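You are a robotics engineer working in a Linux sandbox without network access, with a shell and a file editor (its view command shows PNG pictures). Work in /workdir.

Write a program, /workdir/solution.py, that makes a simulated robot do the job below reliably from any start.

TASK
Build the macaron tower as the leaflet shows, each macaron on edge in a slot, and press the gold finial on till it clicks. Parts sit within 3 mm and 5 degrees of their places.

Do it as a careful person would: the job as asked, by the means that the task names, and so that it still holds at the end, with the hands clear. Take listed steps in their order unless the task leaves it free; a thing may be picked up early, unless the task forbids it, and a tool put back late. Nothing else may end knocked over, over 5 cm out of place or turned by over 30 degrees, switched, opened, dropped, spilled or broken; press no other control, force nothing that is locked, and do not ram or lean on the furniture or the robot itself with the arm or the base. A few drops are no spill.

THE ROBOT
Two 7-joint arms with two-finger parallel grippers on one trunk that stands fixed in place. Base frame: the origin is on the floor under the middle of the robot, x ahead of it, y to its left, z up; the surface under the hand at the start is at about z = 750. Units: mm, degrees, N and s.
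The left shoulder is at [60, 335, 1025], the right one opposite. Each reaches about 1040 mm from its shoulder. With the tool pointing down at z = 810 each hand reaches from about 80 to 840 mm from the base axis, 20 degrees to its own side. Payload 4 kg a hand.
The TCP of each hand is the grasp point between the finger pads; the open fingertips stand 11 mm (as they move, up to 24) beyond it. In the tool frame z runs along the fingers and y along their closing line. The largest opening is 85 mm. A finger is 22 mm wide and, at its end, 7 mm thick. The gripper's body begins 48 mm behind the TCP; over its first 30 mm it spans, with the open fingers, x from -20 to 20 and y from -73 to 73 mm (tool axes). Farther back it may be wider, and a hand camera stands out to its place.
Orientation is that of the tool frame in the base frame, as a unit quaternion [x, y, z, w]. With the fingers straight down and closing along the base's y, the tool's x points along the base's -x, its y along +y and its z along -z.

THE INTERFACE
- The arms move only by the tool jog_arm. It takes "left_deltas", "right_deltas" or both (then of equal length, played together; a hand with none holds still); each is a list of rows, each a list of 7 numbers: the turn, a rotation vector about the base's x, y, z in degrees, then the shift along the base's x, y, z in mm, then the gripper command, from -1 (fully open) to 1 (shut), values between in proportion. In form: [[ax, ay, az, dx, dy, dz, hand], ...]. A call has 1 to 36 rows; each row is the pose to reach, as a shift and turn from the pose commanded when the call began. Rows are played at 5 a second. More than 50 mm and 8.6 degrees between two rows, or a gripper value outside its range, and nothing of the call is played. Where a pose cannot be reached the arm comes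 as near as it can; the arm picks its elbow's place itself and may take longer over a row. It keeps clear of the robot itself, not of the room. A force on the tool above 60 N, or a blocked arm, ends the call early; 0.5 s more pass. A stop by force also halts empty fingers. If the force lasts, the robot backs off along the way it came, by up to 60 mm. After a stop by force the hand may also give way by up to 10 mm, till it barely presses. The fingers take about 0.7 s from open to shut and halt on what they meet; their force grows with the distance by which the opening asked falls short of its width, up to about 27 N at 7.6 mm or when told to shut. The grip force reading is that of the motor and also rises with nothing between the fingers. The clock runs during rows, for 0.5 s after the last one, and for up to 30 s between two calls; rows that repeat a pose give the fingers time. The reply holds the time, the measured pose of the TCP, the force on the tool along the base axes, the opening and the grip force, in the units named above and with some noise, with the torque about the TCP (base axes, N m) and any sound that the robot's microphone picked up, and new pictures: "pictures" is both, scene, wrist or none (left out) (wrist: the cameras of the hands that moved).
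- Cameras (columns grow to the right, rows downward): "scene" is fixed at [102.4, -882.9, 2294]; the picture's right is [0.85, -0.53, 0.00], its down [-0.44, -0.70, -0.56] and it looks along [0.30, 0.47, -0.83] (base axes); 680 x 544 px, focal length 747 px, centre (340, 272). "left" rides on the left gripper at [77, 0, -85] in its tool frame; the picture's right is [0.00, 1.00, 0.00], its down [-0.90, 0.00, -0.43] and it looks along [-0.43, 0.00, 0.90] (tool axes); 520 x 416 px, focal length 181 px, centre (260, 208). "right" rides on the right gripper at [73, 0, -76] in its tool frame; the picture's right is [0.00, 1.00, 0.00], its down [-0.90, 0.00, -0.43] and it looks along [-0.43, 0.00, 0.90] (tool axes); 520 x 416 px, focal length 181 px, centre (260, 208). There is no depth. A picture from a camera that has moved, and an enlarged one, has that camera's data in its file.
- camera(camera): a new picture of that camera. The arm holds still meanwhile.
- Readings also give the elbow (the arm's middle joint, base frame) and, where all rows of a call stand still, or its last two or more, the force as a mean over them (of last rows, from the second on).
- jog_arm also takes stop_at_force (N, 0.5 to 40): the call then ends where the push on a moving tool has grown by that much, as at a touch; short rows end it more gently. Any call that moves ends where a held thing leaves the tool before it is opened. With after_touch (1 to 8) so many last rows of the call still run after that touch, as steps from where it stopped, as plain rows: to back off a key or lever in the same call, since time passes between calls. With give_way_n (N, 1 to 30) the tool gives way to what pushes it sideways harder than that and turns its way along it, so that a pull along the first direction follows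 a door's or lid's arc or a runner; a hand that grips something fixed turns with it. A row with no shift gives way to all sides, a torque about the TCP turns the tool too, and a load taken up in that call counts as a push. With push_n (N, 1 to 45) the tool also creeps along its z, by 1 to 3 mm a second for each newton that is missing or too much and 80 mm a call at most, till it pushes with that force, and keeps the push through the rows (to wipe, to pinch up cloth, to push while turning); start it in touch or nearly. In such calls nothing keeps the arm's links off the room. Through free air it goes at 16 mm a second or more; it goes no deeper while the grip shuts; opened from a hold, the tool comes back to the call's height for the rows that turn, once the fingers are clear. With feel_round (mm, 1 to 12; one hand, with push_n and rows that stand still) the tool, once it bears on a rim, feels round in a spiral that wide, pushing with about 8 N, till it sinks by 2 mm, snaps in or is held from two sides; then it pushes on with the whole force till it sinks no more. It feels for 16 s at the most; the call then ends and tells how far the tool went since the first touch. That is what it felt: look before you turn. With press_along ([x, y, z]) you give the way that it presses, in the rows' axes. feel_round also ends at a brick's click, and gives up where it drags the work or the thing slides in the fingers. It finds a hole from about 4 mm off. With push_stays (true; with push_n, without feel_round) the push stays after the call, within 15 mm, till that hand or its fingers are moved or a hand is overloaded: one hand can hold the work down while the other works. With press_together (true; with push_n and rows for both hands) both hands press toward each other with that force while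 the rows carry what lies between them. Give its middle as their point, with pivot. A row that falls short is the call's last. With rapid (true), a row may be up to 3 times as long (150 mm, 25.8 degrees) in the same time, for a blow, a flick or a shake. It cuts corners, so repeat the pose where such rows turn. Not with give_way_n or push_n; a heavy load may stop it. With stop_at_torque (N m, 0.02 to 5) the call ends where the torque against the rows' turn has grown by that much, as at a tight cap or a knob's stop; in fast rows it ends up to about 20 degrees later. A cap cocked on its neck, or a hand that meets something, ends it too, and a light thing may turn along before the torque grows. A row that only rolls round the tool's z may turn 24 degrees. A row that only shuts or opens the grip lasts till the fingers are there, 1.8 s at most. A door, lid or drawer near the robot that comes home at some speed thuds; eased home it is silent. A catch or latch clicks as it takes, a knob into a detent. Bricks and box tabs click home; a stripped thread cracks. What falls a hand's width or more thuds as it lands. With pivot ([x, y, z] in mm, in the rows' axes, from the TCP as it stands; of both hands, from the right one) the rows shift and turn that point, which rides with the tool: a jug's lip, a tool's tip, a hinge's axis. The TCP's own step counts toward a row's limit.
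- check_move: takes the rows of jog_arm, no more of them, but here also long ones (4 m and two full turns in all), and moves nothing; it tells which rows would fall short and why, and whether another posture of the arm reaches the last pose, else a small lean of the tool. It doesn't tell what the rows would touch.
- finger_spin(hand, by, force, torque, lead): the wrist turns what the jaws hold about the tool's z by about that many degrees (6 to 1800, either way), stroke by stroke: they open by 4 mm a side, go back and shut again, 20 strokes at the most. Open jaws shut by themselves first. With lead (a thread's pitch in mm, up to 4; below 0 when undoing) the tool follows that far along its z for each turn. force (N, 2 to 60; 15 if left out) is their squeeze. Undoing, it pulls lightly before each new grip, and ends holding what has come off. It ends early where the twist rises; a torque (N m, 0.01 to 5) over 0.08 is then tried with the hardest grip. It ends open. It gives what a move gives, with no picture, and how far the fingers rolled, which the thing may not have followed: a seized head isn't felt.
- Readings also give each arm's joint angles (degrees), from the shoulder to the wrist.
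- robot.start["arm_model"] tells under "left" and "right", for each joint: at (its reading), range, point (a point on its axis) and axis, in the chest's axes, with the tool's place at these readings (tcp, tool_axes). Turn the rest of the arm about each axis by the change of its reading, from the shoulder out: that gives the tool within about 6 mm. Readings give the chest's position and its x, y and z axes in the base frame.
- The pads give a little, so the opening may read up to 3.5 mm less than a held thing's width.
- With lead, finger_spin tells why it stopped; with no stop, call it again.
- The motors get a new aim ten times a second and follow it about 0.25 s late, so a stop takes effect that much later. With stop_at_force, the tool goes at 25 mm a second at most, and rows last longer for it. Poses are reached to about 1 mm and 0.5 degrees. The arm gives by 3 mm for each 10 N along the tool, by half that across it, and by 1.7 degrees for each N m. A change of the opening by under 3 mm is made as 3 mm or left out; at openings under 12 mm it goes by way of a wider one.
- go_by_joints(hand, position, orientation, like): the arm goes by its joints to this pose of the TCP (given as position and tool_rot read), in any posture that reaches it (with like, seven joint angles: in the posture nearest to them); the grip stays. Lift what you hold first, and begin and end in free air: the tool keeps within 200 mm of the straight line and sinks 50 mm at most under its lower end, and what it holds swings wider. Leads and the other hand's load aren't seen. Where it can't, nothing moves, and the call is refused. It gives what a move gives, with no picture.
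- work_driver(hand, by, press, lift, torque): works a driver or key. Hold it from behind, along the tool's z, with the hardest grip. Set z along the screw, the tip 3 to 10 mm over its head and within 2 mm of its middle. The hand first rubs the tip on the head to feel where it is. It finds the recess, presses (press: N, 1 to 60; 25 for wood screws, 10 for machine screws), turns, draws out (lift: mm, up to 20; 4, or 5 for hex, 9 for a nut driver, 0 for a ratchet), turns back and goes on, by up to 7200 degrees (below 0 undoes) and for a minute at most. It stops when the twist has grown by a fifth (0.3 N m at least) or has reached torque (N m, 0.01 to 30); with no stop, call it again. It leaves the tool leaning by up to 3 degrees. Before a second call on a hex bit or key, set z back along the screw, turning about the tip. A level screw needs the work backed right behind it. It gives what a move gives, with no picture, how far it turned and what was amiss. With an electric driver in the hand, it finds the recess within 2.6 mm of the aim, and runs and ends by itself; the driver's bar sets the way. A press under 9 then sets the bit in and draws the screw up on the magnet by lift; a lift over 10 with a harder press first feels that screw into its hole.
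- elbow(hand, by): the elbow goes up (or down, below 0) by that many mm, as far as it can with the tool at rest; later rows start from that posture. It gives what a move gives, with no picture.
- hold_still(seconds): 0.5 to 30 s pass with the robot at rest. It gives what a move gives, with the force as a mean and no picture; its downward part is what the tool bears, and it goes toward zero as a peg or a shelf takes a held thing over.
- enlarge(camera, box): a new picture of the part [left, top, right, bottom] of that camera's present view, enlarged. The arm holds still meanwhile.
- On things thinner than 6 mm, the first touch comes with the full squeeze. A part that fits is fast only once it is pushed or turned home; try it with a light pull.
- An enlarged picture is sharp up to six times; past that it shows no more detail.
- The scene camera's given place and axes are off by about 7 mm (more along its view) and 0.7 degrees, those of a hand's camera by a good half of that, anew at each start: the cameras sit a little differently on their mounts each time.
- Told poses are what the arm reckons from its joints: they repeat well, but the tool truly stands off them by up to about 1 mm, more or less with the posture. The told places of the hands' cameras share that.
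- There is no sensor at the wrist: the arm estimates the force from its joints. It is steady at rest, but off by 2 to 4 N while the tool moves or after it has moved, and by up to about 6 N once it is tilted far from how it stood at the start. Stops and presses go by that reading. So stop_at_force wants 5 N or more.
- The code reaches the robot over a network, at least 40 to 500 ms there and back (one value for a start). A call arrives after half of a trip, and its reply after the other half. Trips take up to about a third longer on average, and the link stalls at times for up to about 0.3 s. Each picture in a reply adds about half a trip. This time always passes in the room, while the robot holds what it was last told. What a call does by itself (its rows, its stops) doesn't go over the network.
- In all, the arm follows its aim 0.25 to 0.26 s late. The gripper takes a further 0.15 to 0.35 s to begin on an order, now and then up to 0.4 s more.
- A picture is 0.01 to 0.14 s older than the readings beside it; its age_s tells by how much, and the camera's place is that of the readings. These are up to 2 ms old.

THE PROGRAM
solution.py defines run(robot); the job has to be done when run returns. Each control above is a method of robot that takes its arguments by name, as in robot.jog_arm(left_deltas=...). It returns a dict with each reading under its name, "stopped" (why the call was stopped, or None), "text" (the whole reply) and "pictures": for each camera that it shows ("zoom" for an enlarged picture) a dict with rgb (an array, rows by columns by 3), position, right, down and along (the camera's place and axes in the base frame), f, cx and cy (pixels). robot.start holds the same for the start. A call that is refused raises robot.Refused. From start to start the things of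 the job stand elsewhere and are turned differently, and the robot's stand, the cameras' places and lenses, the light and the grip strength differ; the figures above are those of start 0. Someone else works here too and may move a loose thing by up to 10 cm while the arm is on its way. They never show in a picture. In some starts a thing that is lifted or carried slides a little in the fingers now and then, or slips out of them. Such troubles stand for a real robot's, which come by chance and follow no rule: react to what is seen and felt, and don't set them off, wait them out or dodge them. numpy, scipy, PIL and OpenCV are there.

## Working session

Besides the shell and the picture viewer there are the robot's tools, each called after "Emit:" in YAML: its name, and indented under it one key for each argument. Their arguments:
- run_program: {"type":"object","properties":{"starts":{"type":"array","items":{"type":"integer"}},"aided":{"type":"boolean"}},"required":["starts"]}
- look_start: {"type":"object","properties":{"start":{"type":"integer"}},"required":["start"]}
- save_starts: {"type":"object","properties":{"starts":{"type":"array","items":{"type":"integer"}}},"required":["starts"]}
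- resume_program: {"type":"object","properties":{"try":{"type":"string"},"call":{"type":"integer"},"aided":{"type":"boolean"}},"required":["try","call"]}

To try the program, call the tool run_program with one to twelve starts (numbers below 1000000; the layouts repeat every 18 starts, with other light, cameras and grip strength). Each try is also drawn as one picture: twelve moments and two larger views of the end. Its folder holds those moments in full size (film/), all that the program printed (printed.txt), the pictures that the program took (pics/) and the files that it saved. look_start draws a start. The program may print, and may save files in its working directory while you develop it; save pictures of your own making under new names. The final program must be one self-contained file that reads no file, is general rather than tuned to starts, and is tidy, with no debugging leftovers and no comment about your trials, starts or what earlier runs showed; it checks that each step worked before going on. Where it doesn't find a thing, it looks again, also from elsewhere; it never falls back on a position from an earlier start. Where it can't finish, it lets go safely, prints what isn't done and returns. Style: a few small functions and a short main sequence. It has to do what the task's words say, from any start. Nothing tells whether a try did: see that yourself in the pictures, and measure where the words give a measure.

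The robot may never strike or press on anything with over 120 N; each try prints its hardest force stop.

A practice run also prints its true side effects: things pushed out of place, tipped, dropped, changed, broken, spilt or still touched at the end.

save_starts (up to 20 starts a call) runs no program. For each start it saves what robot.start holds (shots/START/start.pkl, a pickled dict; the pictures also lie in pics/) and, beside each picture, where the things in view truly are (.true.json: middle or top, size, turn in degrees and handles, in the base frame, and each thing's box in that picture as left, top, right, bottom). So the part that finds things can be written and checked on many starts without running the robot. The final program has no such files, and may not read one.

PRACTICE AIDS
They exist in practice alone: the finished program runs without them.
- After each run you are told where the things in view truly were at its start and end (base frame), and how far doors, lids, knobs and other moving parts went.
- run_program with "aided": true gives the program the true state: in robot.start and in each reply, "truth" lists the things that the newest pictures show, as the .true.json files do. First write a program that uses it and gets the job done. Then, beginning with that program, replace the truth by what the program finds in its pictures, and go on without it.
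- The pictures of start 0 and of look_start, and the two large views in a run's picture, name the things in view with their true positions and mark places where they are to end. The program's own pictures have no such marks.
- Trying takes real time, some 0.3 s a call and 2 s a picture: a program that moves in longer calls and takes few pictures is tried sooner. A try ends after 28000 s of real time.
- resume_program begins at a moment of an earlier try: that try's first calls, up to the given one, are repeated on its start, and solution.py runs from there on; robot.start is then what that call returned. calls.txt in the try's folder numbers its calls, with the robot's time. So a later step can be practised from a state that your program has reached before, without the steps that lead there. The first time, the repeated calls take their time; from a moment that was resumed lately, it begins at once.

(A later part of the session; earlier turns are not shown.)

```bash
cd /workdir; grep -v '#[0-9]*     ' runs/010_start0/log.txt | grep -v SEE | sed -n '13,200p' | sed 's/ macaron//; s/  */ /g' | cut -c1-170 | awk 'NR<=16 || (NR>=42 && NR<=84)'; grep SEE runs/010_start0/log.txt | grep teal | tail -3
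```

```text
274s #183 FIT pick 0.26 88 d [ 2. 8.9 0. -0. -0. -19.2] purple [ 482.8 -256.1 771.5] tilt 90.0 az 81 | err [-0.2 1.9 -8.5] tyaw 11.0 ttilt 90
274s #183 TROUBLE the purple is not where it was
322s #229 SURVEY missing [] cpu 7.8
322s #229 CHOOSE purple left cost 0.85 seat 4 at [560.1 274.1 781.5] lean 0 camz -0.00 head 6 width 26 depth 4.8 cpu 0.7
341s #235 FIT pick 0.91 86 d [ 0.5 1.5 0. 0. 0. -3.1] purple [560.6 275.6 781.5] tilt 90.0 az 93 | err [1.6 1.6 1.5] tyaw 3.0 ttilt 90
348s #238 LOWER short -0.5 off [ 0.2 0. -0.5 0.2 -0.1 -0.2] cpu 0.0
352s #242 FIT check_grip 0.73 60 d [-0.9 -0.5 2.2 -0.8 -0.2 -0.7] purple [558.9 275.8 824.4] tilt 90.9 az 94 | err [-0.1 0.8 -0.6] tyaw 3.0 ttilt 89
352s #242 PLAN_DELIVERY lean 1 camz 0.01 head -63 cpu 0.0
360s #247 FIT check_tower 0.89 209 d [ 1.2 2.2 -0.9 0. -0. 0. ] base [640.3 -11.7 774.2] tilt 0.1 az -158 yaw -170.4 | err [0.3 1.3 1.2] tyaw -80.0 ttilt 0 dyaw -0.4
360s #249 FIT check_grip 0.75 56 d [-0.5 -0.1 -1. -0.1 -0.2 0.3] purple [616.1 27.5 896.4] tilt 89.7 az 27 | err [0.1 1.5 0.4] tyaw -63.0 ttilt 91
365s #253 FIT check_grip 0.84 56 d [ 0. -0.1 -0.5 -0. 0.7 0.1] purple [608.5 50. 813.2] tilt 90.1 az 27 | err [0.5 1. 0.2] tyaw -63.0 ttilt 90
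371s #255 LOWER short 0.5 off [ 0.1 -0.2 0.5 0.1 0.1 0.1] cpu 0.0
376s #260 FIT put_on_tower 0.84 86 d [ 0.9 -0.4 0.2 0.1 -0.2 -0.5] purple [608.7 49.9 785. ] tilt 89.7 az 27 | err [0.7 0.9 1. ] tyaw -63.0 ttilt 90
376s #260 CHOOSE purple right cost 0.87 seat 1 at [ 544.8 -187.9 781.5] lean 0 camz 0.00 head 9 width 26 depth 4.8 cpu 0.5
388s #266 FIT pick 0.90 86 d [ 0.9 -0.2 0. 0. 0. 0.7] purple [ 545.7 -188.1 781.5] tilt 90.0 az 100 | err [ 0.7 -1.1 1.5] tyaw 11.0 ttilt 90
395s #269 LOWER short -0.5 off [-0.2 -0.2 -0.5 0.3 0. 0.1] cpu 0.0
507s #347 LOWER short 1.4 off [ 0.3 -0.4 1.4 0.2 -0.2 0.1] cpu 0.0
514s #352 FIT put_on_tower 0.84 93 d [-0.9 0.9 0.3 0.3 -0.2 0.4] purple [702.1 -41.9 784.7] tilt 90.4 az -116 | err [1.1 1.1 0.7] tyaw -26.0 ttilt 90
514s #352 CHOOSE purple right cost 1.06 seat 0 at [ 482.5 -258.7 781.5] lean 0 camz -0.00 head 12 width 26 depth 4.8 cpu 0.0
524s #359 FIT pick 0.91 86 d [ 0.6 0. 0. 0. 0. -1.7] purple [ 483.1 -258.7 781.5] tilt 90.0 az 100 | err [ 0.1 -0.7 1.5] tyaw 11.0 ttilt 90
532s #362 LOWER short 0.1 off [ 0.1 0.3 0.1 -0.2 -0.2 -0.3] cpu 0.0
536s #366 FIT check_grip 0.86 57 d [-0.5 0.4 0.1 0.9 0.2 0.6] purple [ 482.2 -259.2 826.7] tilt 89.1 az 100 | err [-0.8 -0.2 1.7] tyaw 10.0 ttilt 90
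536s #366 PLAN_DELIVERY lean 15 camz 0.26 head 46 cpu 0.0
543s #371 FIT check_tower 0.62 208 d [-1.3 -2.4 0.6 0. -0. -0.5] base [639.1 -13.8 774.3] tilt 0.1 az -156 yaw -171.0 | err [-0.9 -0.8 1.3] tyaw -80.0 ttilt 0 dyaw -1.0
543s #373 FIT check_grip 0.85 59 d [-0.1 -0.2 1.7 -0.6 -0.1 -0.1] purple [584.5 -67.2 877. ] tilt 90.8 az 135 | err [-0.5 -0.2 2. ] tyaw 46.0 ttilt 89
549s #377 FIT check_grip 0.88 59 d [ 0.6 -0. -0.5 -0.2 0.8 -0. ] purple [688.7 35.6 813.3] tilt 90.0 az 135 | err [-1.3 -0.4 1.3] tyaw 45.0 ttilt 90
555s #379 LOWER short 0.7 off [ 0.4 0.1 0.7 0.3 -0.3 0.2] cpu 0.0
561s #384 FIT put_on_tower 0.86 92 d [-0.9 -0.9 0.4 0.6 0.7 0.8] purple [687.8 34.7 785.4] tilt 90.9 az -44 | err [-0.2 -0.3 1.4] tyaw 46.0 ttilt 90
561s #384 CHOOSE column right cost 0.22 seat 0 at [ 519.6 -397.8 777.5] lean 0 camz 0.00 head -4 width 26 depth 10.0 cpu 0.3
569s #390 FIT pick 0.71 52 d [ 1.3 0.1 -0. -0. 0. -1.1] column [ 520.9 -397.7 778. ] tilt 0.0 az 64 | err [-0.1 -0.7 2. ] tyaw -154.0 ttilt 0
577s #393 LOWER short 0.1 off [-0.5 0. 0.1 0. 0.1 -0. ] cpu 0.0
581s #397 FIT check_grip 0.80 49 d [-1.3 0.2 1.2 0.3 0.7 -0. ] column [ 519.8 -398.1 821.9] tilt 0.7 az 161 | err [-1.2 -0.1 -0.1] tyaw -154.0 ttilt 0
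581s #397 PLAN_DELIVERY lean 1 camz -0.01 head 9 cpu 0.0
588s #402 FIT check_tower 0.70 211 d [ 0.2 0.1 0.4 -0. 0. 0.1] base [639.3 -13.8 774.7] tilt 0.1 az -156 yaw -170.9 | err [-0.7 -0.8 1.7] tyaw -80.0 ttilt 0 dyaw -0.9
588s #404 FIT check_grip 0.68 53 d [-1.3 0.1 1.2 0.3 0.9 -0. ] column [594.2 -22.1 899.6] tilt 1.0 az -147 | err [-1.8 -0.1 -1.4] tyaw -139.0 ttilt 1
594s #408 FIT check_grip 0.80 51 d [-0.5 0.3 0.7 -0.2 1.4 0. ] column [638.9 -13.5 841. ] tilt 1.3 az -179 | err [-3.1 -0.5 -2. ] tyaw -139.0 ttilt 2
599s #410 LOWER short 0.1 off [-0.8 -0.2 0.1 0.2 0.2 -0.3] cpu 0.0
605s #415 FIT put_on_tower 0.73 52 d [ 0.2 0.4 0. -0.3 1.3 -0.2] column [639.5 -13.4 813.8] tilt 1.2 az 11 | err [ 0.5 -0.4 2.8] tyaw -139.0 ttilt 0
605s #415 CHOOSE large tier left cost 0.19 seat 0 at [769.4 253.5 775.5] lean 10 camz 0.17 head -20 width 30 depth 10.0 cpu 0.1
618s #422 FIT pick 0.93 208 d [-1.2 -0.1 -0. 0. -0. -0. ] large tier [768.2 253.4 767.9] tilt 0.0 az 28 yaw 0.0 | err [ 0.2 1.4 -0.1] tyaw -90.0 ttilt 0 dyaw 0.0
626s #425 LOWER short -0.2 off [ 0. 0.5 -0.2 0. -0. -0.2] cpu 0.0
629s #429 FIT check_grip 0.82 117 d [-0.7 -0.2 0.3 1.3 0.9 0.5] large tier [767.9 253.6 811.8] tilt 1.7 az -140 yaw -0.3 | err [-0.1 0.6 -1.2] tyaw -90.0 ttilt 0 dyaw -0.
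629s #429 PLAN_DELIVERY lean 9 camz 0.16 head -10 cpu 0.0
637s #434 FIT check_tower 0.58 127 d [ 0.2 2. -0.3 0. -0. 1.1] base [639.5 -11.7 774.4] tilt 0.1 az -151 yaw -169.8 | err [-0.5 1.3 1.4] tyaw -80.0 ttilt 0 dyaw 0.2
637s #436 FIT check_grip 0.89 118 d [ 0.7 -0.1 -0.3 -0.3 -0.8 -0. ] large tier [492.3 17.7 902.1] tilt 0.9 az -10 yaw 9.7 | err [0.3 0.7 0.1] tyaw -80.0 ttilt 1 dyaw -0.3
643s #440 FIT check_grip 0.85 117 d [-0.1 -0.2 -0.3 -0. 0.1 -0.1] large tier [639.4 -12.3 876.5] tilt 0.2 az -147 yaw 10.3 | err [ 0.4 0.7 -0.5] tyaw -80.0 ttilt 1 dyaw 0
649s #442 LOWER short 0.1 off [-0.1 0.4 0.1 0.1 -0.1 0.1] cpu 0.0
654s #447 FIT put_on_tower 0.93 208 d [ 0.5 -0.4 -4.8 1.4 0.1 0.2] large tier [639.9 -12.1 842.7] tilt 1.4 az -89 yaw -169.6 | err [0.9 0.9 0.7] tyaw -80.0 ttilt 0 dyaw 0
654s #447 CHOOSE teal left cost 0.88 seat 3 at [563.1 216.4 781.5] lean 0 camz -0.00 head 1 width 26 depth 4.8 cpu 0.3
663s #453 FIT pick 0.90 86 d [-0.3 1.5 -0. 0. 0. 1.2] teal [562.9 217.9 781.5] tilt 90.0 az 93 | err [0.9 0.9 1.5] tyaw 3.0 ttilt 90
670s #456 LOWER short 0.3 off [ 0.2 -0. 0.3 0.1 0.3 0.2] cpu 0.0
674s #460 FIT check_grip 0.75 60 d [-0.4 -0.5 2.2 -0.6 -0.2 -0.7] teal [561.9 218.6 824.1] tilt 90.6 az 93 | err [-0.1 0.6 -0.9] tyaw 2.0 ttilt 90
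674s #460 PLAN_DELIVERY lean 9 camz 0.15 head -81 cpu 0.0
683s #465 FIT check_tower 0.91 208 d [ 0. -0.4 -0.4 0. 0. -0.1] large tier [639.9 -12.4 842.3] tilt 1.4 az -89 yaw -169.6 | err [0.9 0.6 0.3] tyaw -80.0 ttilt 0 dyaw 0.4
683s #467 FIT check_grip 0.83 58 d [-0. 0.1 -1.2 0.3 0.6 0.5] teal [627.3 51.2 949.8] tilt 89.6 az 10 | err [0.3 1.2 0.8] tyaw -81.0 ttilt 91
689s #471 FIT check_grip 0.82 59 d [-0.4 -0. -0.3 0.1 -1.1 0.2] teal [629.8 41.7 877.7] tilt 89.5 az 10 | err [0.8 0.7 0.7] tyaw -81.0 ttilt 91
694s #473 LOWER short -0.2 off [-0.5 0.2 -0.2 -0. -0.1 0. ] cpu 0.0
700s #478 FIT put_on_tower 0.87 86 d [ 0.3 -1. 0.2 0.2 0.1 -0.2] teal [630.4 40.6 849.5] tilt 89.9 az 10 | err [0.4 1.6 1.5] tyaw -80.0 ttilt 90
700s #478 CHOOSE teal left cost 0.89 seat 0 at [633.9 278. 781.5] lean 0 camz 0.00 head 7 width 26 depth 4.8 cpu 0.1
1085s #775 SEE 0.78 89 teal macaron [ 556.2 -251.4  771.5] tilt 90.0 az 101 | err [ 0.2 -6.4 -8.5] tyaw 11.0 ttilt 90
1097s #782 SEE 0.32 94 teal macaron [728.3  -3.7 781.5] tilt 90.0 az 111 | err [ 37.3  -1.7 -66.5] tyaw 13.0 ttilt 90
1128s #811 SEE 0.76 89 teal macaron [ 556.2 -251.5  771.5] tilt 90.0 az 101 | err [ 0.2 -6.5 -8.5] tyaw 11.0 ttilt 90
```

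```bash
cd /workdir && wc -l src/*.py dev/* && cat src/a_geometry.py src/b_parts.py src/c_seeing.py
```

```text
   79 src/a_geometry.py
   86 src/b_parts.py
  154 src/c_seeing.py
  112 src/d_arm.py
   99 src/e_plan.py
  328 src/f_job.py
   45 dev/ba0.py
    4 dev/build.sh
   37 dev/col0.py
   31 dev/geo1.py
   12 dev/geo2.py
   73 dev/hooks.py
   54 dev/lib0.py
   68 dev/lib1.py
   28 dev/rp.py
   13 dev/sheet.py
   16 dev/t1.py
   21 dev/t2.py
   26 dev/t3.py
   16 dev/wall.py
 1302 total
"""Builds the macaron tower, guided by the hand cameras. Units: mm, degrees, N. Poses are 4 x 4 matrices."""
from dataclasses import dataclass

import cv2
import numpy as np
from scipy.ndimage import map_coordinates, maximum_filter
from scipy.optimize import linear_sum_assignment
from scipy.spatial.transform import Rotation

X, Y, Z = np.eye(3)
AREA = (330, 1010), (-660, 660)  # where on the table to look for parts


class Trouble(Exception):
    """A step did not come off."""


# ---------------------------------------------------------------- geometry

def unit(v):
    return v / (np.linalg.norm(v, axis=-1, keepdims=True) + 1e-9)


def dot(a, b):
    return np.sum(a * b, axis=-1)


def twist(a, b, axis):
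    """The angle from a to b about the axis."""
    return np.degrees(np.arctan2(dot(np.cross(a, b), axis), dot(a, b)))


def frame(axes=np.eye(3), origin=np.zeros(3)):
    pose = np.zeros(np.broadcast_shapes(np.shape(axes)[:-2], np.shape(origin)[:-1]) + (4, 4))
    pose[..., :3, :3], pose[..., :3, 3], pose[..., 3, 3] = axes, origin, 1
    return pose


def shift(by):
    return frame(origin=by)


def turn(axis, degrees):
    return frame(Rotation.from_rotvec(np.multiply.outer(degrees, axis), degrees=True).as_matrix())


def nudged(pose, by):
    """The pose shifted by by[:3] and turned about its own origin by by[3:], both along the outer axes."""
    return frame(Rotation.from_rotvec(by[3:], degrees=True).as_matrix() @ pose[:3, :3], pose[:3, 3] + by[:3])


def offset(start, end):
    """The nudge that takes one pose to the other."""
    return np.r_[end[:3, 3] - start[:3, 3], Rotation.from_matrix(end[:3, :3] @ start[:3, :3].T).as_rotvec(degrees=True)]


def apply(pose, points):
    return points @ pose[:3, :3].T + pose[:3, 3]


def circle(radius, height, count=48):
    angles = np.linspace(0, 2 * np.pi, count, endpoint=False)
    return np.c_[radius * np.cos(angles), radius * np.sin(angles), np.full(count, height)]


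def solid(*profile):
    """Points on a convex body of revolution, from its (radius, height) profile."""
    return np.vstack([circle(radius, height) for radius, height in profile])


def box(xs, ys, zs, spacing=np.inf):
    """A grid of points that fills a box; by default its corners."""
    ticks = [np.linspace(a, b, 2 + int(abs(b - a) / spacing)) for a, b in (xs, ys, zs)]
    return np.stack(np.meshgrid(*ticks), -1).reshape(-1, 3)


inverse = np.linalg.inv


# ---------------------------------------------------------------- the parts

HUB, PEG, STOREY = 22, 11, 68  # over a plate's face: its hub, the peg on that, and the next plate
SEAT, THICKNESS, RACK = 20, 26, 10  # a macaron's radius and thickness; the height of a rack's floor
SLOT_WALLS = [((-13, side * 16.3, 16), (13, side * 16.3, 16)) for side in (1, -1)] + \
             [((side * 19.5, -13, 11.3), (side * 19.5, 13, 11.3)) for side in (1, -1)]


@dataclass(eq=False)
class Kind:
    name: str
    colour: str
    solids: list  # convex pieces about the part's z
    grip: float  # where on that axis the fingers take it
    width: float  # its diameter there
    stances: list  # ways to rest on the table, the handiest first: (tilt of its axis, height of its grip point)
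    slots: int = 0  # plates only: the slots, their distance from the middle, and the radius of the gold ring
    slot_radius: float = 0
    ring: float = 0


@dataclass(eq=False)
class Part:
    kind: Kind
    pose: np.ndarray

    def bodies(self):
        return [apply(self.pose, body) for body in self.kind.solids]

    def grip_point(self):
        return apply(self.pose, self.kind.grip * Z)


def macaron(colour):
    shell = [(20.4, 3), (20.4, 5.5), (19.8, 8), (17.7, 10.5), (12, 12.7), (5, 13.5)]
    body = solid(*shell, *[(radius, -height) for radius, height in shell])
    return Kind(f"{colour} macaron", colour, [body], 0, 2 * SEAT, [(90, SEAT), (0, THICKNESS / 2), (90, SEAT + RACK)])


def plate(name, foot, slots, slot_radius, ring):
    """A plate's origin is the middle of its face, and its x points at a slot."""
    solids = [solid((ring + 1.5, -4), (ring + 1.5, 0)), solid((15, 0), (15, HUB)), solid((7.5, HUB), (7.5, HUB + PEG))]
    return Kind(name, "ring", solids, HUB, 30, [(0, foot + HUB)], slots, slot_radius, ring)


PURPLE, TEAL, WHITE = MACARONS = [macaron(colour) for colour in ("purple", "teal", "white")]
BASE = plate("base", 14.2, 5, 70, 95.5)
LARGE = plate("large tier", 4.2, 4, 55, 79.5)
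SMALL = plate("small tier", 4.2, 3, 40, 64.4)
COLUMN = Kind("column", "gold", [solid((12.4, 0), (12.4, 41), (11.4, 42)), solid((7.3, 42), (7.3, 51), (5.8, 53.4))],
              26, 26, [(0, 26), (90, 13)])
BALL = solid(*[(15.5 * np.cos(angle), 42.5 + 15.5 * np.sin(angle)) for angle in np.linspace(-1.5, 1.5, 15)])
FINIAL = Kind("finial", "gold", [solid((12.5, 0), (12.5, 18.5), (11.5, 19.5)), solid((7, 19.5), (6.5, 30)), BALL],
              42.5, 31, [(0, 42.5), (86, 15.5)])
LEAFLET = [BASE] + [PURPLE] * 5 + [COLUMN, LARGE] + [TEAL] * 4 + [COLUMN, SMALL] + [WHITE] * 3 + [FINIAL]


def slot_frames(kind):
    return turn(Z, np.arange(kind.slots) * 360 / kind.slots) @ shift(kind.slot_radius * X)


def resting(kind, stance, spot, heading):
    """The pose of a part at rest in this stance, with its grip point over a spot on the table."""
    tilt, height = stance
    return shift(spot + height * Z) @ turn(Z, heading) @ turn(Y, tilt) @ shift(-kind.grip * Z)


def look_alikes(kind):
    """The turns after which a part looks the same."""
    spins = turn(Z, np.arange(0, 360, 360 / kind.slots if kind.slots else 5))
    return np.r_[spins, spins @ turn(X, 180)] if kind in MACARONS else spins


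def finger_tip(gap):
    """How far the fingertips stand beyond the TCP."""
    return 24 - 13 * max(0, (gap - 15) / 70) ** 2


def hand_boxes(gap):
    """Boxes that enclose the hand in the tool frame: six for the fingers, then the body, the camera and the wrist."""
    tip, pad = finger_tip(gap), gap / 2
    finger = [(11, pad, pad + 7.5, tip - 12, tip), (11.5, pad, pad + 14, tip - 38, tip - 12), (20, pad, pad + 34, -75, tip - 38)]
    boxes = [((-x, x), (side * y0, side * y1), (z0, z1)) for x, y0, y1, z0, z1 in finger for side in (1, -1)]
    return boxes + [((-62, 45), (-60, 60), (-130, -62)), ((50, 108), (-25, 25), (-130, -68)), ((-52, 90), (-55, 55), (-200, -130))]


# ---------------------------------------------------------------- seeing

def ramp(value, low, high):
    return np.clip((value - low) / (high - low), 0, 1)


# How much a pixel looks like each thing, from its brightness and its red-blue and green-magenta tints (the table: 1, 0, 0).
LOOKS = {
    "purple": lambda light, warm, green: ramp(-green, .08, .28) * ramp(-warm, -.1, .05),
    "teal": lambda light, warm, green: ramp(-warm, .1, .4) * ramp(green, .05, .15),
    "white": lambda light, warm, green: ramp(warm * light, .04, .085) * ramp(-warm, -.36, -.22) * ramp(-abs(green), -.09, -.05),
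    "gold": lambda light, warm, green: ramp(warm * np.sqrt(light), .1, .4) * ramp(green - .06 * warm, .015, .05),
    "ring": lambda light, warm, green: ramp(warm, 0, .6),
    "wall": lambda light, warm, green: 4 * np.log(light),
}


class View:
    """A hand camera's picture. The mount's error and the table's colour are taken out; hidden bodies are masked."""

    def __init__(self, picture, eye, grey, hidden):
        axes = Rotation.from_matrix(np.c_[picture["right"], picture["down"], picture["along"]]).as_matrix()
        self.pose = frame(axes, picture["position"]) @ eye
        self.focal, self.centre = picture["f"], np.array([picture["cx"], picture["cy"]])
        self.rgb = cv2.GaussianBlur(np.float32(picture["rgb"]), (0, 0), 1) / grey
        self.maps = {"clear": np.ones(self.rgb.shape[:2], np.float32)}
        for body in hidden:
            cv2.fillConvexPoly(self.maps["clear"], cv2.convexHull(np.int32(self.project(body))), 0)

    def depth(self, points):
        return np.maximum((points - self.pose[:3, 3]) @ self.pose[:3, 2], 5)

    def project(self, points):
        return self.centre + self.focal * (points - self.pose[:3, 3]) @ self.pose[:3, :2] / self.depth(points)[..., None]

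    def sample(self, name, pixels):
        if name not in self.maps:
            red, green, blue = np.moveaxis(self.rgb, -1, 0)
            light = (red + green + blue) / 3 + .05
            self.maps[name] = LOOKS[name](light, (red - blue) / light, (green - (red + blue) / 2) / light)
        return map_coordinates(self.maps[name], [pixels[..., 1] - .5, pixels[..., 0] - .5], order=1)


def silhouette(view, kind, pose):
    """Points and tangents along a part's outline as this view sees it, in the part's frame."""
    shadows = [np.float32(view.project(apply(pose, body))) for body in kind.solids]
    hulls = [cv2.convexHull(shadow, returnPoints=False)[:, 0] for shadow in shadows]
    found = []
    for body, shadow, hull in zip(kind.solids, shadows, hulls):
        loop = np.r_[hull, hull[0]]
        run = np.r_[0, np.cumsum(np.linalg.norm(np.diff(shadow[loop], axis=0), axis=1))]
        stops = np.arange(0, run[-1], 2 * view.focal / view.depth(pose[:3, 3]))
        points, ahead = (np.stack([np.interp(stops + d, run, c) for c in body[loop].T], 1) for d in (0, .1))
        for point, next_point, pixel in zip(points, ahead, view.project(apply(pose, points))):
            if all(s is shadow or cv2.pointPolygonTest(s[h], tuple(pixel), True) < -3 for s, h in zip(shadows, hulls)):
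                found.append((point, unit(next_point - point)))
    return np.array(found).reshape(-1, 2, 3).transpose(1, 0, 2)


def lines(view, kind, pose):
    """What shows where a part is: (look, pattern across the line, its half width, points, tangents) for each line."""
    if kind.slots:
        ring = circle(kind.ring, 0, 160)
        walls = np.array([apply(slot, np.linspace(*ends, 8)[1:-1]) for slot in slot_frames(kind) for ends in SLOT_WALLS[:2]])
        return [("ring", "ridge", 2.6, ring, unit(np.cross(Z, ring))),
                ("wall", "ridge", 1.6, walls.reshape(-1, 3), unit(np.gradient(walls, axis=1)).reshape(-1, 3))]
    found = [(kind.colour, "edge", .8, *silhouette(view, kind, pose))]
    if kind in MACARONS:
        filling = circle(20, 0, 72)
        facing = dot(unit(filling), unit(apply(inverse(pose), view.pose[:3, 3]) - filling)) > .35
        found.append((kind.colour, "groove", 4, filling[facing], unit(np.cross(Z, filling[facing]))))
    return found


def match(view, kind, pose, reach):
    """Searches across the part's lines. Gives their points, the pixels found, the normals (mm a pixel) and the hits."""
    found, steps = [], np.linspace(-reach, reach, 41)
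    for look, pattern, half, points, tangents in lines(view, kind, pose):
        pixels = view.project(apply(pose, points))
        normals = unit(view.project(apply(pose, points + tangents)) - pixels) @ [[0, -1], [1, 0]]
        scale = view.focal / view.depth(apply(pose, points))[:, None]
        def across(name, by):
            return view.sample(name, pixels[:, None] + ((steps + by) * scale)[..., None] * normals[:, None])
        before, middle, after = across(look, -half), across(look, 0), across(look, half)
        response = {"edge": before - after, "ridge": middle - np.maximum(before, after),
                    "groove": np.minimum(before, after) - middle}[pattern]
        best = np.argmax(response * (1 - .4 * (steps / reach) ** 2), 1)
        peak = response[np.arange(len(best)), best]
        weight = np.maximum(response - .5 * peak[:, None], 1e-9) * (abs(steps - steps[best, None]) < half + .3)
        pixels = pixels + (weight @ steps / weight.sum(1))[:, None] * scale * normals
        seen = across("clear", 0)[:, 10:31].min(1) > .5
        found.append([column[seen] for column in (points, pixels, normals / scale, peak > .12)])
    return [np.concatenate(column) for column in zip(*found)]


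def misses(view, pose, matched):
    """How far the lines' points lie off what was found, in mm."""
    points, pixels, normals, hits = matched
    return dot(view.project(apply(pose, points)) - pixels, normals)[hits]


def solve(errors, guess, spreads, tolerance):
    """A robust Gauss-Newton step on parameters that are expected within these spreads of zero."""
    error = errors(guess)
    slopes = np.stack([(errors(guess + .01 * e) - error) / .01 for e in np.eye(len(guess))], 1)
    prior, step = 1 / np.square(spreads), np.zeros(len(guess))
    for _ in range(8):
        weighted = slopes.T / (1 + ((error + slopes @ step) / tolerance) ** 2)
        step = -np.linalg.solve(weighted @ slopes + np.diag(prior), weighted @ error + prior * guess)
    return guess + step


def fit(view, kind, pose, spreads, axes=np.eye(4)):
    """Fits a part near this pose; spreads is its leeway along and about the axes. Gives the pose and the share that agrees."""
    def posed(by):
        return axes @ nudged(inverse(axes) @ pose @ shift(kind.grip * Z), by) @ shift(-kind.grip * Z)
    by = np.zeros(6)
    for reach in (9, 7, 5, 3, 2, 2):
        matched = match(view, kind, posed(by), reach)
        by = solve(lambda b: misses(view, posed(b), matched), by, spreads, reach / 5)
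    return posed(by), np.sum(abs(misses(view, posed(by), matched)) < .8) / max(len(matched[0]), 30)


def from_above(view, look, height, cell=2):
    """A look as a map of the level plane at this height, with the places of its cells."""
    places = np.stack(np.meshgrid(*[np.arange(*span, cell) for span in AREA], [height], indexing="ij"), -1)[:, :, 0]
    pixels = view.project(places)
    return np.float32(view.sample(look, pixels) * view.sample("clear", pixels)), places


def blobs(view, colour, table):
    """Places where something of this colour and about a macaron's size may be, the likeliest first."""
    chart, places = from_above(view, colour, table + 28)
    chart = cv2.GaussianBlur(chart, (0, 0), 4.5) - cv2.GaussianBlur(chart, (0, 0), 14)
    peaks = (chart == maximum_filter(chart, 17)) & (chart > .2)
    return places[peaks][np.argsort(-chart[peaks])]


def likeliest_ring(view, kind, height):
    chart, places = from_above(view, "ring", height)
    ridges = np.minimum(cv2.morphologyEx(chart, cv2.MORPH_TOPHAT, np.ones((5, 5))), .15)
    radii = 2 * np.hypot(*np.mgrid[-56:57, -56:57])
    pattern = np.exp(-((radii - kind.ring) / 3) ** 2) - .5 * np.exp(-((abs(radii - kind.ring) - 8) / 3) ** 2)
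    votes = cv2.filter2D(ridges, -1, np.float32(pattern), borderType=cv2.BORDER_CONSTANT)
    return places[np.unravel_index(votes.argmax(), votes.shape)]


def best_fit(view, guesses, spreads):
    """Fits each guessed part and gives the one that agrees best, with its share."""
    fits = [(guess.kind, *fit(view, guess.kind, guess.pose, spreads)) for guess in guesses]
    kind, pose, share = max(fits, key=lambda found: found[2])
    return Part(kind, pose), share
```

```bash
cd /workdir && cat src/d_arm.py src/e_plan.py
```

```text
# ---------------------------------------------------------------- the arms

def pointing(position, heading, lean=0):
    """A tool pose that points down, then leans toward its camera, which lies toward the heading."""
    return shift(np.asarray(position, float)) @ turn(Z, heading) @ turn(Y, -np.asarray(lean)) @ turn(X, 180)


class Arm:
    def __init__(self, robot, side):
        self.robot, self.side = robot, side
        self.mirror = np.array([1, 1 if side == "left" else -1, 1])
        model = robot.start["arm_model"][side]
        root, shoulder, _, elbow, _, wrist, _ = np.array(model["point"])
        self.shoulder = np.r_[root[:2], shoulder[2]] + robot.start["chest position"]
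        self.links = np.linalg.norm([elbow - shoulder, wrist - elbow, model["tcp"] - wrist], axis=1)
        self.eye, self.grey = np.eye(4), None  # the camera's error on its mount, and the table's colour in it
        self.held = None  # a part, with its pose in the tool frame
        self.opening = 85
        self.read(robot.start)

    def read(self, reply):
        self.pose = frame(Rotation.from_quat(reply[f"{self.side}_tool_rot"]).as_matrix(), reply[f"{self.side}_position"])
        self.gap, self.force = reply[f"{self.side}_finger_gap"], np.array(reply[f"{self.side}_wrist_force"])
        self.reply = reply

    def wrist(self, poses):
        return poses[..., :3, 3] - self.links[2] * poses[..., :3, 2]

    def joints(self, poses):
        """The joint angles for these tool poses with the elbow straight up, away from the wall."""
        upper, fore, _ = self.links
        _, closing, tool = np.moveaxis(poses[..., :3, :3] * self.mirror[:, None] * self.mirror, -1, 0)
        span = (self.wrist(poses) - self.shoulder) * self.mirror
        reach, ahead = np.linalg.norm(span, axis=-1, keepdims=True), unit(span)
        cosine = np.clip((upper ** 2 + reach ** 2 - fore ** 2) / (2 * upper * reach), -.9999, .9999)
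        hinge = unit(np.cross(Z, ahead))
        arm = cosine * ahead + np.sqrt(1 - cosine ** 2) * np.cross(ahead, hinge)
        forearm = unit(span - upper * arm)
        knuckle = unit(np.cross(forearm, tool))
        return np.stack([twist(hinge, Y, Z), twist(Z, arm, hinge), 0 * reach[..., 0], twist(arm, forearm, hinge),
                         twist(hinge, knuckle, forearm), twist(forearm, tool, knuckle), twist(knuckle, -closing, tool)], -1)

    def strain(self, poses):
        """How near these poses bring the arm to its limits: under 1 at ease, infinite beyond them."""
        used = abs(self.joints(poses) - [0, 45, 0, 80, 0, 64, 0]) / [70, 55, 1, 56, 140, 46, 160]
        inboard = self.wrist(poses) @ (Y * self.mirror) < (450 if self.side == "left" else 620)
        return np.where((used.max(-1) < 1) & inboard, np.sum(used ** 6, -1) + .1 * np.sum(used ** 2, -1), np.inf)

    def within_reach(self, pose):
        """The pose, drawn toward the shoulder if the arm would be stretched."""
        span = self.wrist(pose) - self.shoulder
        excess = np.hypot(*span[:2]) - np.sqrt(max((sum(self.links[:2]) - 28) ** 2 - span[2] ** 2, 0))
        return shift(-max(excess, 0) * unit(span * [1, 1, 0])) @ pose

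    def jog(self, pose, step=30, **options):
        """Goes straight to the pose; tells whether a touch that was asked for ended the move."""
        way = offset(self.pose, pose)
        count = int(min(34, 1 + max(np.linalg.norm(way[:3]) / step, np.linalg.norm(way[3:]) / 6)))
        rows = [[*way[3:] * share, *way[:3] * share, 1 - 2 * self.opening / 85] for share in [*np.arange(1, count + 1) / count, 1]]
        return self.order(self.robot.jog_arm, **{f"{self.side}_deltas": np.array(rows).tolist()}, **options)

    def order(self, control, **arguments):
        try:
            self.read(control(**arguments))
        except self.robot.Refused as refusal:
            raise Trouble(f"the {self.side} arm refused a move: {refusal}")
        if self.held and self.gap < 20:
            name, self.held = self.held.kind.name, None
            raise Trouble(f"the {name} slipped out of the fingers")
        if self.reply["stopped"] and "stop_at_force" not in arguments:
            raise Trouble(self.reply["stopped"])
        return bool(self.reply["stopped"])

    def rise(self, height):
        if self.pose[2, 3] < height - 3:
            self.jog(self.within_reach(shift((height - self.pose[2, 3]) * Z) @ self.pose))

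    def travel(self, pose, height):
        """Goes to the pose from above, crossing the table no lower than this height."""
        over = self.within_reach(shift(max(height - pose[2, 3], 0) * Z) @ pose)
        self.rise(height)
        self.order(self.robot.go_by_joints, hand=self.side, position=over[:3, 3].tolist(), like=self.joints(over).tolist(),
                   orientation=Rotation.from_matrix(over[:3, :3]).as_quat().tolist())
        if np.linalg.norm(offset(self.pose, pose)) > 3:
            self.jog(pose)

    def fingers(self, opening):
        self.opening = opening
        self.order(self.robot.jog_arm, **{f"{self.side}_deltas": [[0] * 6 + [1 - 2 * opening / 85]] * 3})

    def view(self, picture, masked=True):
        hidden = [apply(self.pose, box(*sides)) for sides in hand_boxes(self.gap)[:6]]
        hidden.append(apply(self.pose, box((-40, 24), (-45, 45), (-75, -45))))
        if self.held and masked:
            hidden += [apply(self.pose, body) for body in self.held.bodies()]
        return View(picture, self.eye, self.grey, hidden)

    def look(self):
        self.picture = self.robot.camera(camera=self.side)["pictures"][self.side]
        return self.view(self.picture)

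    def look_at(self, part, masked=True):
        """An enlarged view of the place of a part; look() comes first."""
        wide, size = self.view(self.picture), np.array(self.picture["rgb"].shape[1::-1])
        pixels, margin = wide.project(np.vstack(part.bodies())), 20 * wide.focal / wide.depth(part.pose[:3, 3])
        low, high = np.clip([pixels.min(0) - margin, pixels.max(0) + margin], 0, size)
        half = size / 2 * np.clip(max((high - low) / size), 1 / 6, .98)
        middle = np.clip((low + high) / 2, half, size - half)
        corners = [int(round(value)) for value in (*middle - half, *middle + half)]
        return self.view(self.robot.enlarge(camera=self.side, box=corners)["pictures"]["zoom"], masked)


# ---------------------------------------------------------------- planning

SLACK, DEEPEST = 14, 10  # how much wider than a part the fingers open, and how far at most they reach past its grip point


class Relief:
    """The height of everything on the table, to the millimetre. The wall and the leaflet lie beyond the outermost parts."""
    CORNER = np.array([100, -900])

    def __init__(self, parts, racks, table):
        self.heights, self.table = np.full((1200, 1800), table, np.float32), table
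        bodies = [body for part in parts for body in part.bodies()]
        for part in parts:
            for slot in slot_frames(part.kind) if part.kind.slots else []:
                bodies += [apply(part.pose @ slot, box(*np.transpose(ends))) for ends in SLOT_WALLS]
        bodies += [circle(46, table + RACK + SLOT_WALLS[0][0][2]) + spot * [1, 1, 0] for spot in racks]
        for body in sorted(bodies, key=lambda points: points[:, 2].max()):
            cv2.fillConvexPoly(self.heights, cv2.convexHull(self.cells(body)[:, ::-1].copy()), float(body[:, 2].max()))
        self.heights = maximum_filter(self.heights, 5)
        far, left = self.cells(np.maximum(np.vstack(bodies).max(0) + 20, [920, 515, 0]))
        self.heights[far:], self.heights[:, left:] = 2000, 2000

    def cells(self, points):
        return np.int32(np.clip(np.rint(points[..., :2] - self.CORNER), 0, np.array(self.heights.shape) - 1))

    def headroom(self, poses, gap):
        """How far the hand, with this opening, could sink from each pose before it touches something."""
        hand = np.vstack([box(*sides, spacing) for sides, spacing in zip(hand_boxes(gap), [4, 4, 8, 8, 16, 16, 22, 18, 36])])
        points = hand @ np.swapaxes(poses[..., :3, :3], -1, -2) + poses[..., None, :3, 3]
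        return np.min(points[..., 2] - self.heights[tuple(np.moveaxis(self.cells(points), -1, 0))], -1)

    def free_spot(self, radius):
        """The clear spot nearest to where both hands work with ease."""
        spots = box((400, 700), (-420, 420), (self.table, self.table), 10)
        room = cv2.distanceTransform(np.uint8(self.heights < self.table + 1), cv2.DIST_L2, 3)[tuple(self.cells(spots).T)]
        return spots[np.argmin(np.linalg.norm(spots[:, :2] - [450, 0], axis=1) + 20 * np.maximum(radius - room, 0))]


@dataclass
class Plan:
    cost: float
    arm: Arm = None
    part: Part = None
    grasp: np.ndarray = None  # the tool in the part's frame
    width: float = 0
    seat: int = 0


def grasps(part):
    """Ways to take a part: tool poses in its frame with the fingertips at its grip point, the width, the least depth."""
    kind, spins = part.kind, turn(Z, np.arange(0, 360, 5))
    families = [((spins[::2, None] @ turn(Y, np.arange(0, 360, 5))).reshape(-1, 4, 4), kind.width, 3.5)]
    if kind in MACARONS:
        families.insert(0, (np.r_[spins @ turn(X, 90), spins @ turn(X, -90)], THICKNESS, -3))
    for turns, width, least in families:
        rise = (part.pose @ turns)[:, 2]
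        usable = (abs(rise[:, 1]) < abs(rise[:, 1]).min() + .06) & (abs(rise[:, 1]) < .6) & (rise[:, 2] < -.45)
        if usable.any():
            yield shift(kind.grip * Z) @ turns[usable] @ shift(-finger_tip(width) * Z), width, least


def effort(arm, tools):
    """The strain of working at these poses and of backing away from them, plus a dislike for leaning."""
    return arm.strain(tools) + .3 * arm.strain(shift(60 * Z) @ tools) + 1.5 * (1 + tools[..., 2, 2])


def depth_left(relief, tools, width):
    """How much farther along its axis the open hand could go."""
    return (relief.headroom(tools, width + SLACK) - .5) / np.maximum(-tools[..., 2, 2], .5)


def plan_move(arm, part, goals, relief):
    """The best grasp with which this arm can take the part and put it into one of the goal poses."""
    for ways, width, least in grasps(part):
        costs = effort(arm, part.pose @ ways)
        ways, costs = ways[np.isfinite(costs)], costs[np.isfinite(costs)]
        depths = np.minimum(depth_left(relief, part.pose @ ways, width), DEEPEST)
        ways, costs, depths = ways[depths > least], costs[depths > least], depths[depths > least]
        costs = costs[:, None] + effort(arm, goals @ ways[:, None]) + .15 * (DEEPEST - depths[:, None])
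        order = np.argsort(costs, axis=None)[:min(np.isfinite(costs).sum(), 3000)]
        for first in range(0, len(order), 250):
            way, goal = np.unravel_index(order[first:first + 250], costs.shape)
            depth = np.minimum(depths[way], depth_left(relief, goals[goal] @ ways[way], width))
            total = np.where(depth > least, costs[way, goal] + .15 * (depths[way] - depth), np.inf)
            best = total.argmin()
            if np.isfinite(total[best]):
                return Plan(total[best], arm, part, ways[way[best]] @ shift(depth[best] * Z), width)
    return Plan(np.inf)


def plan_delivery(arm, goals, relief):
    """The index of the goal pose that this arm best gives the part it holds, or None."""
    tools = goals @ inverse(arm.held.pose)
    costs = effort(arm, tools)
    shortfall = np.maximum(-relief.headroom(tools, arm.gap + SLACK), 0)
    costs = np.where(shortfall < (6 if arm.held.kind in MACARONS else 1), costs + .5 * shortfall, np.inf)
    return costs.argmin() if np.isfinite(costs.min()) else None
```

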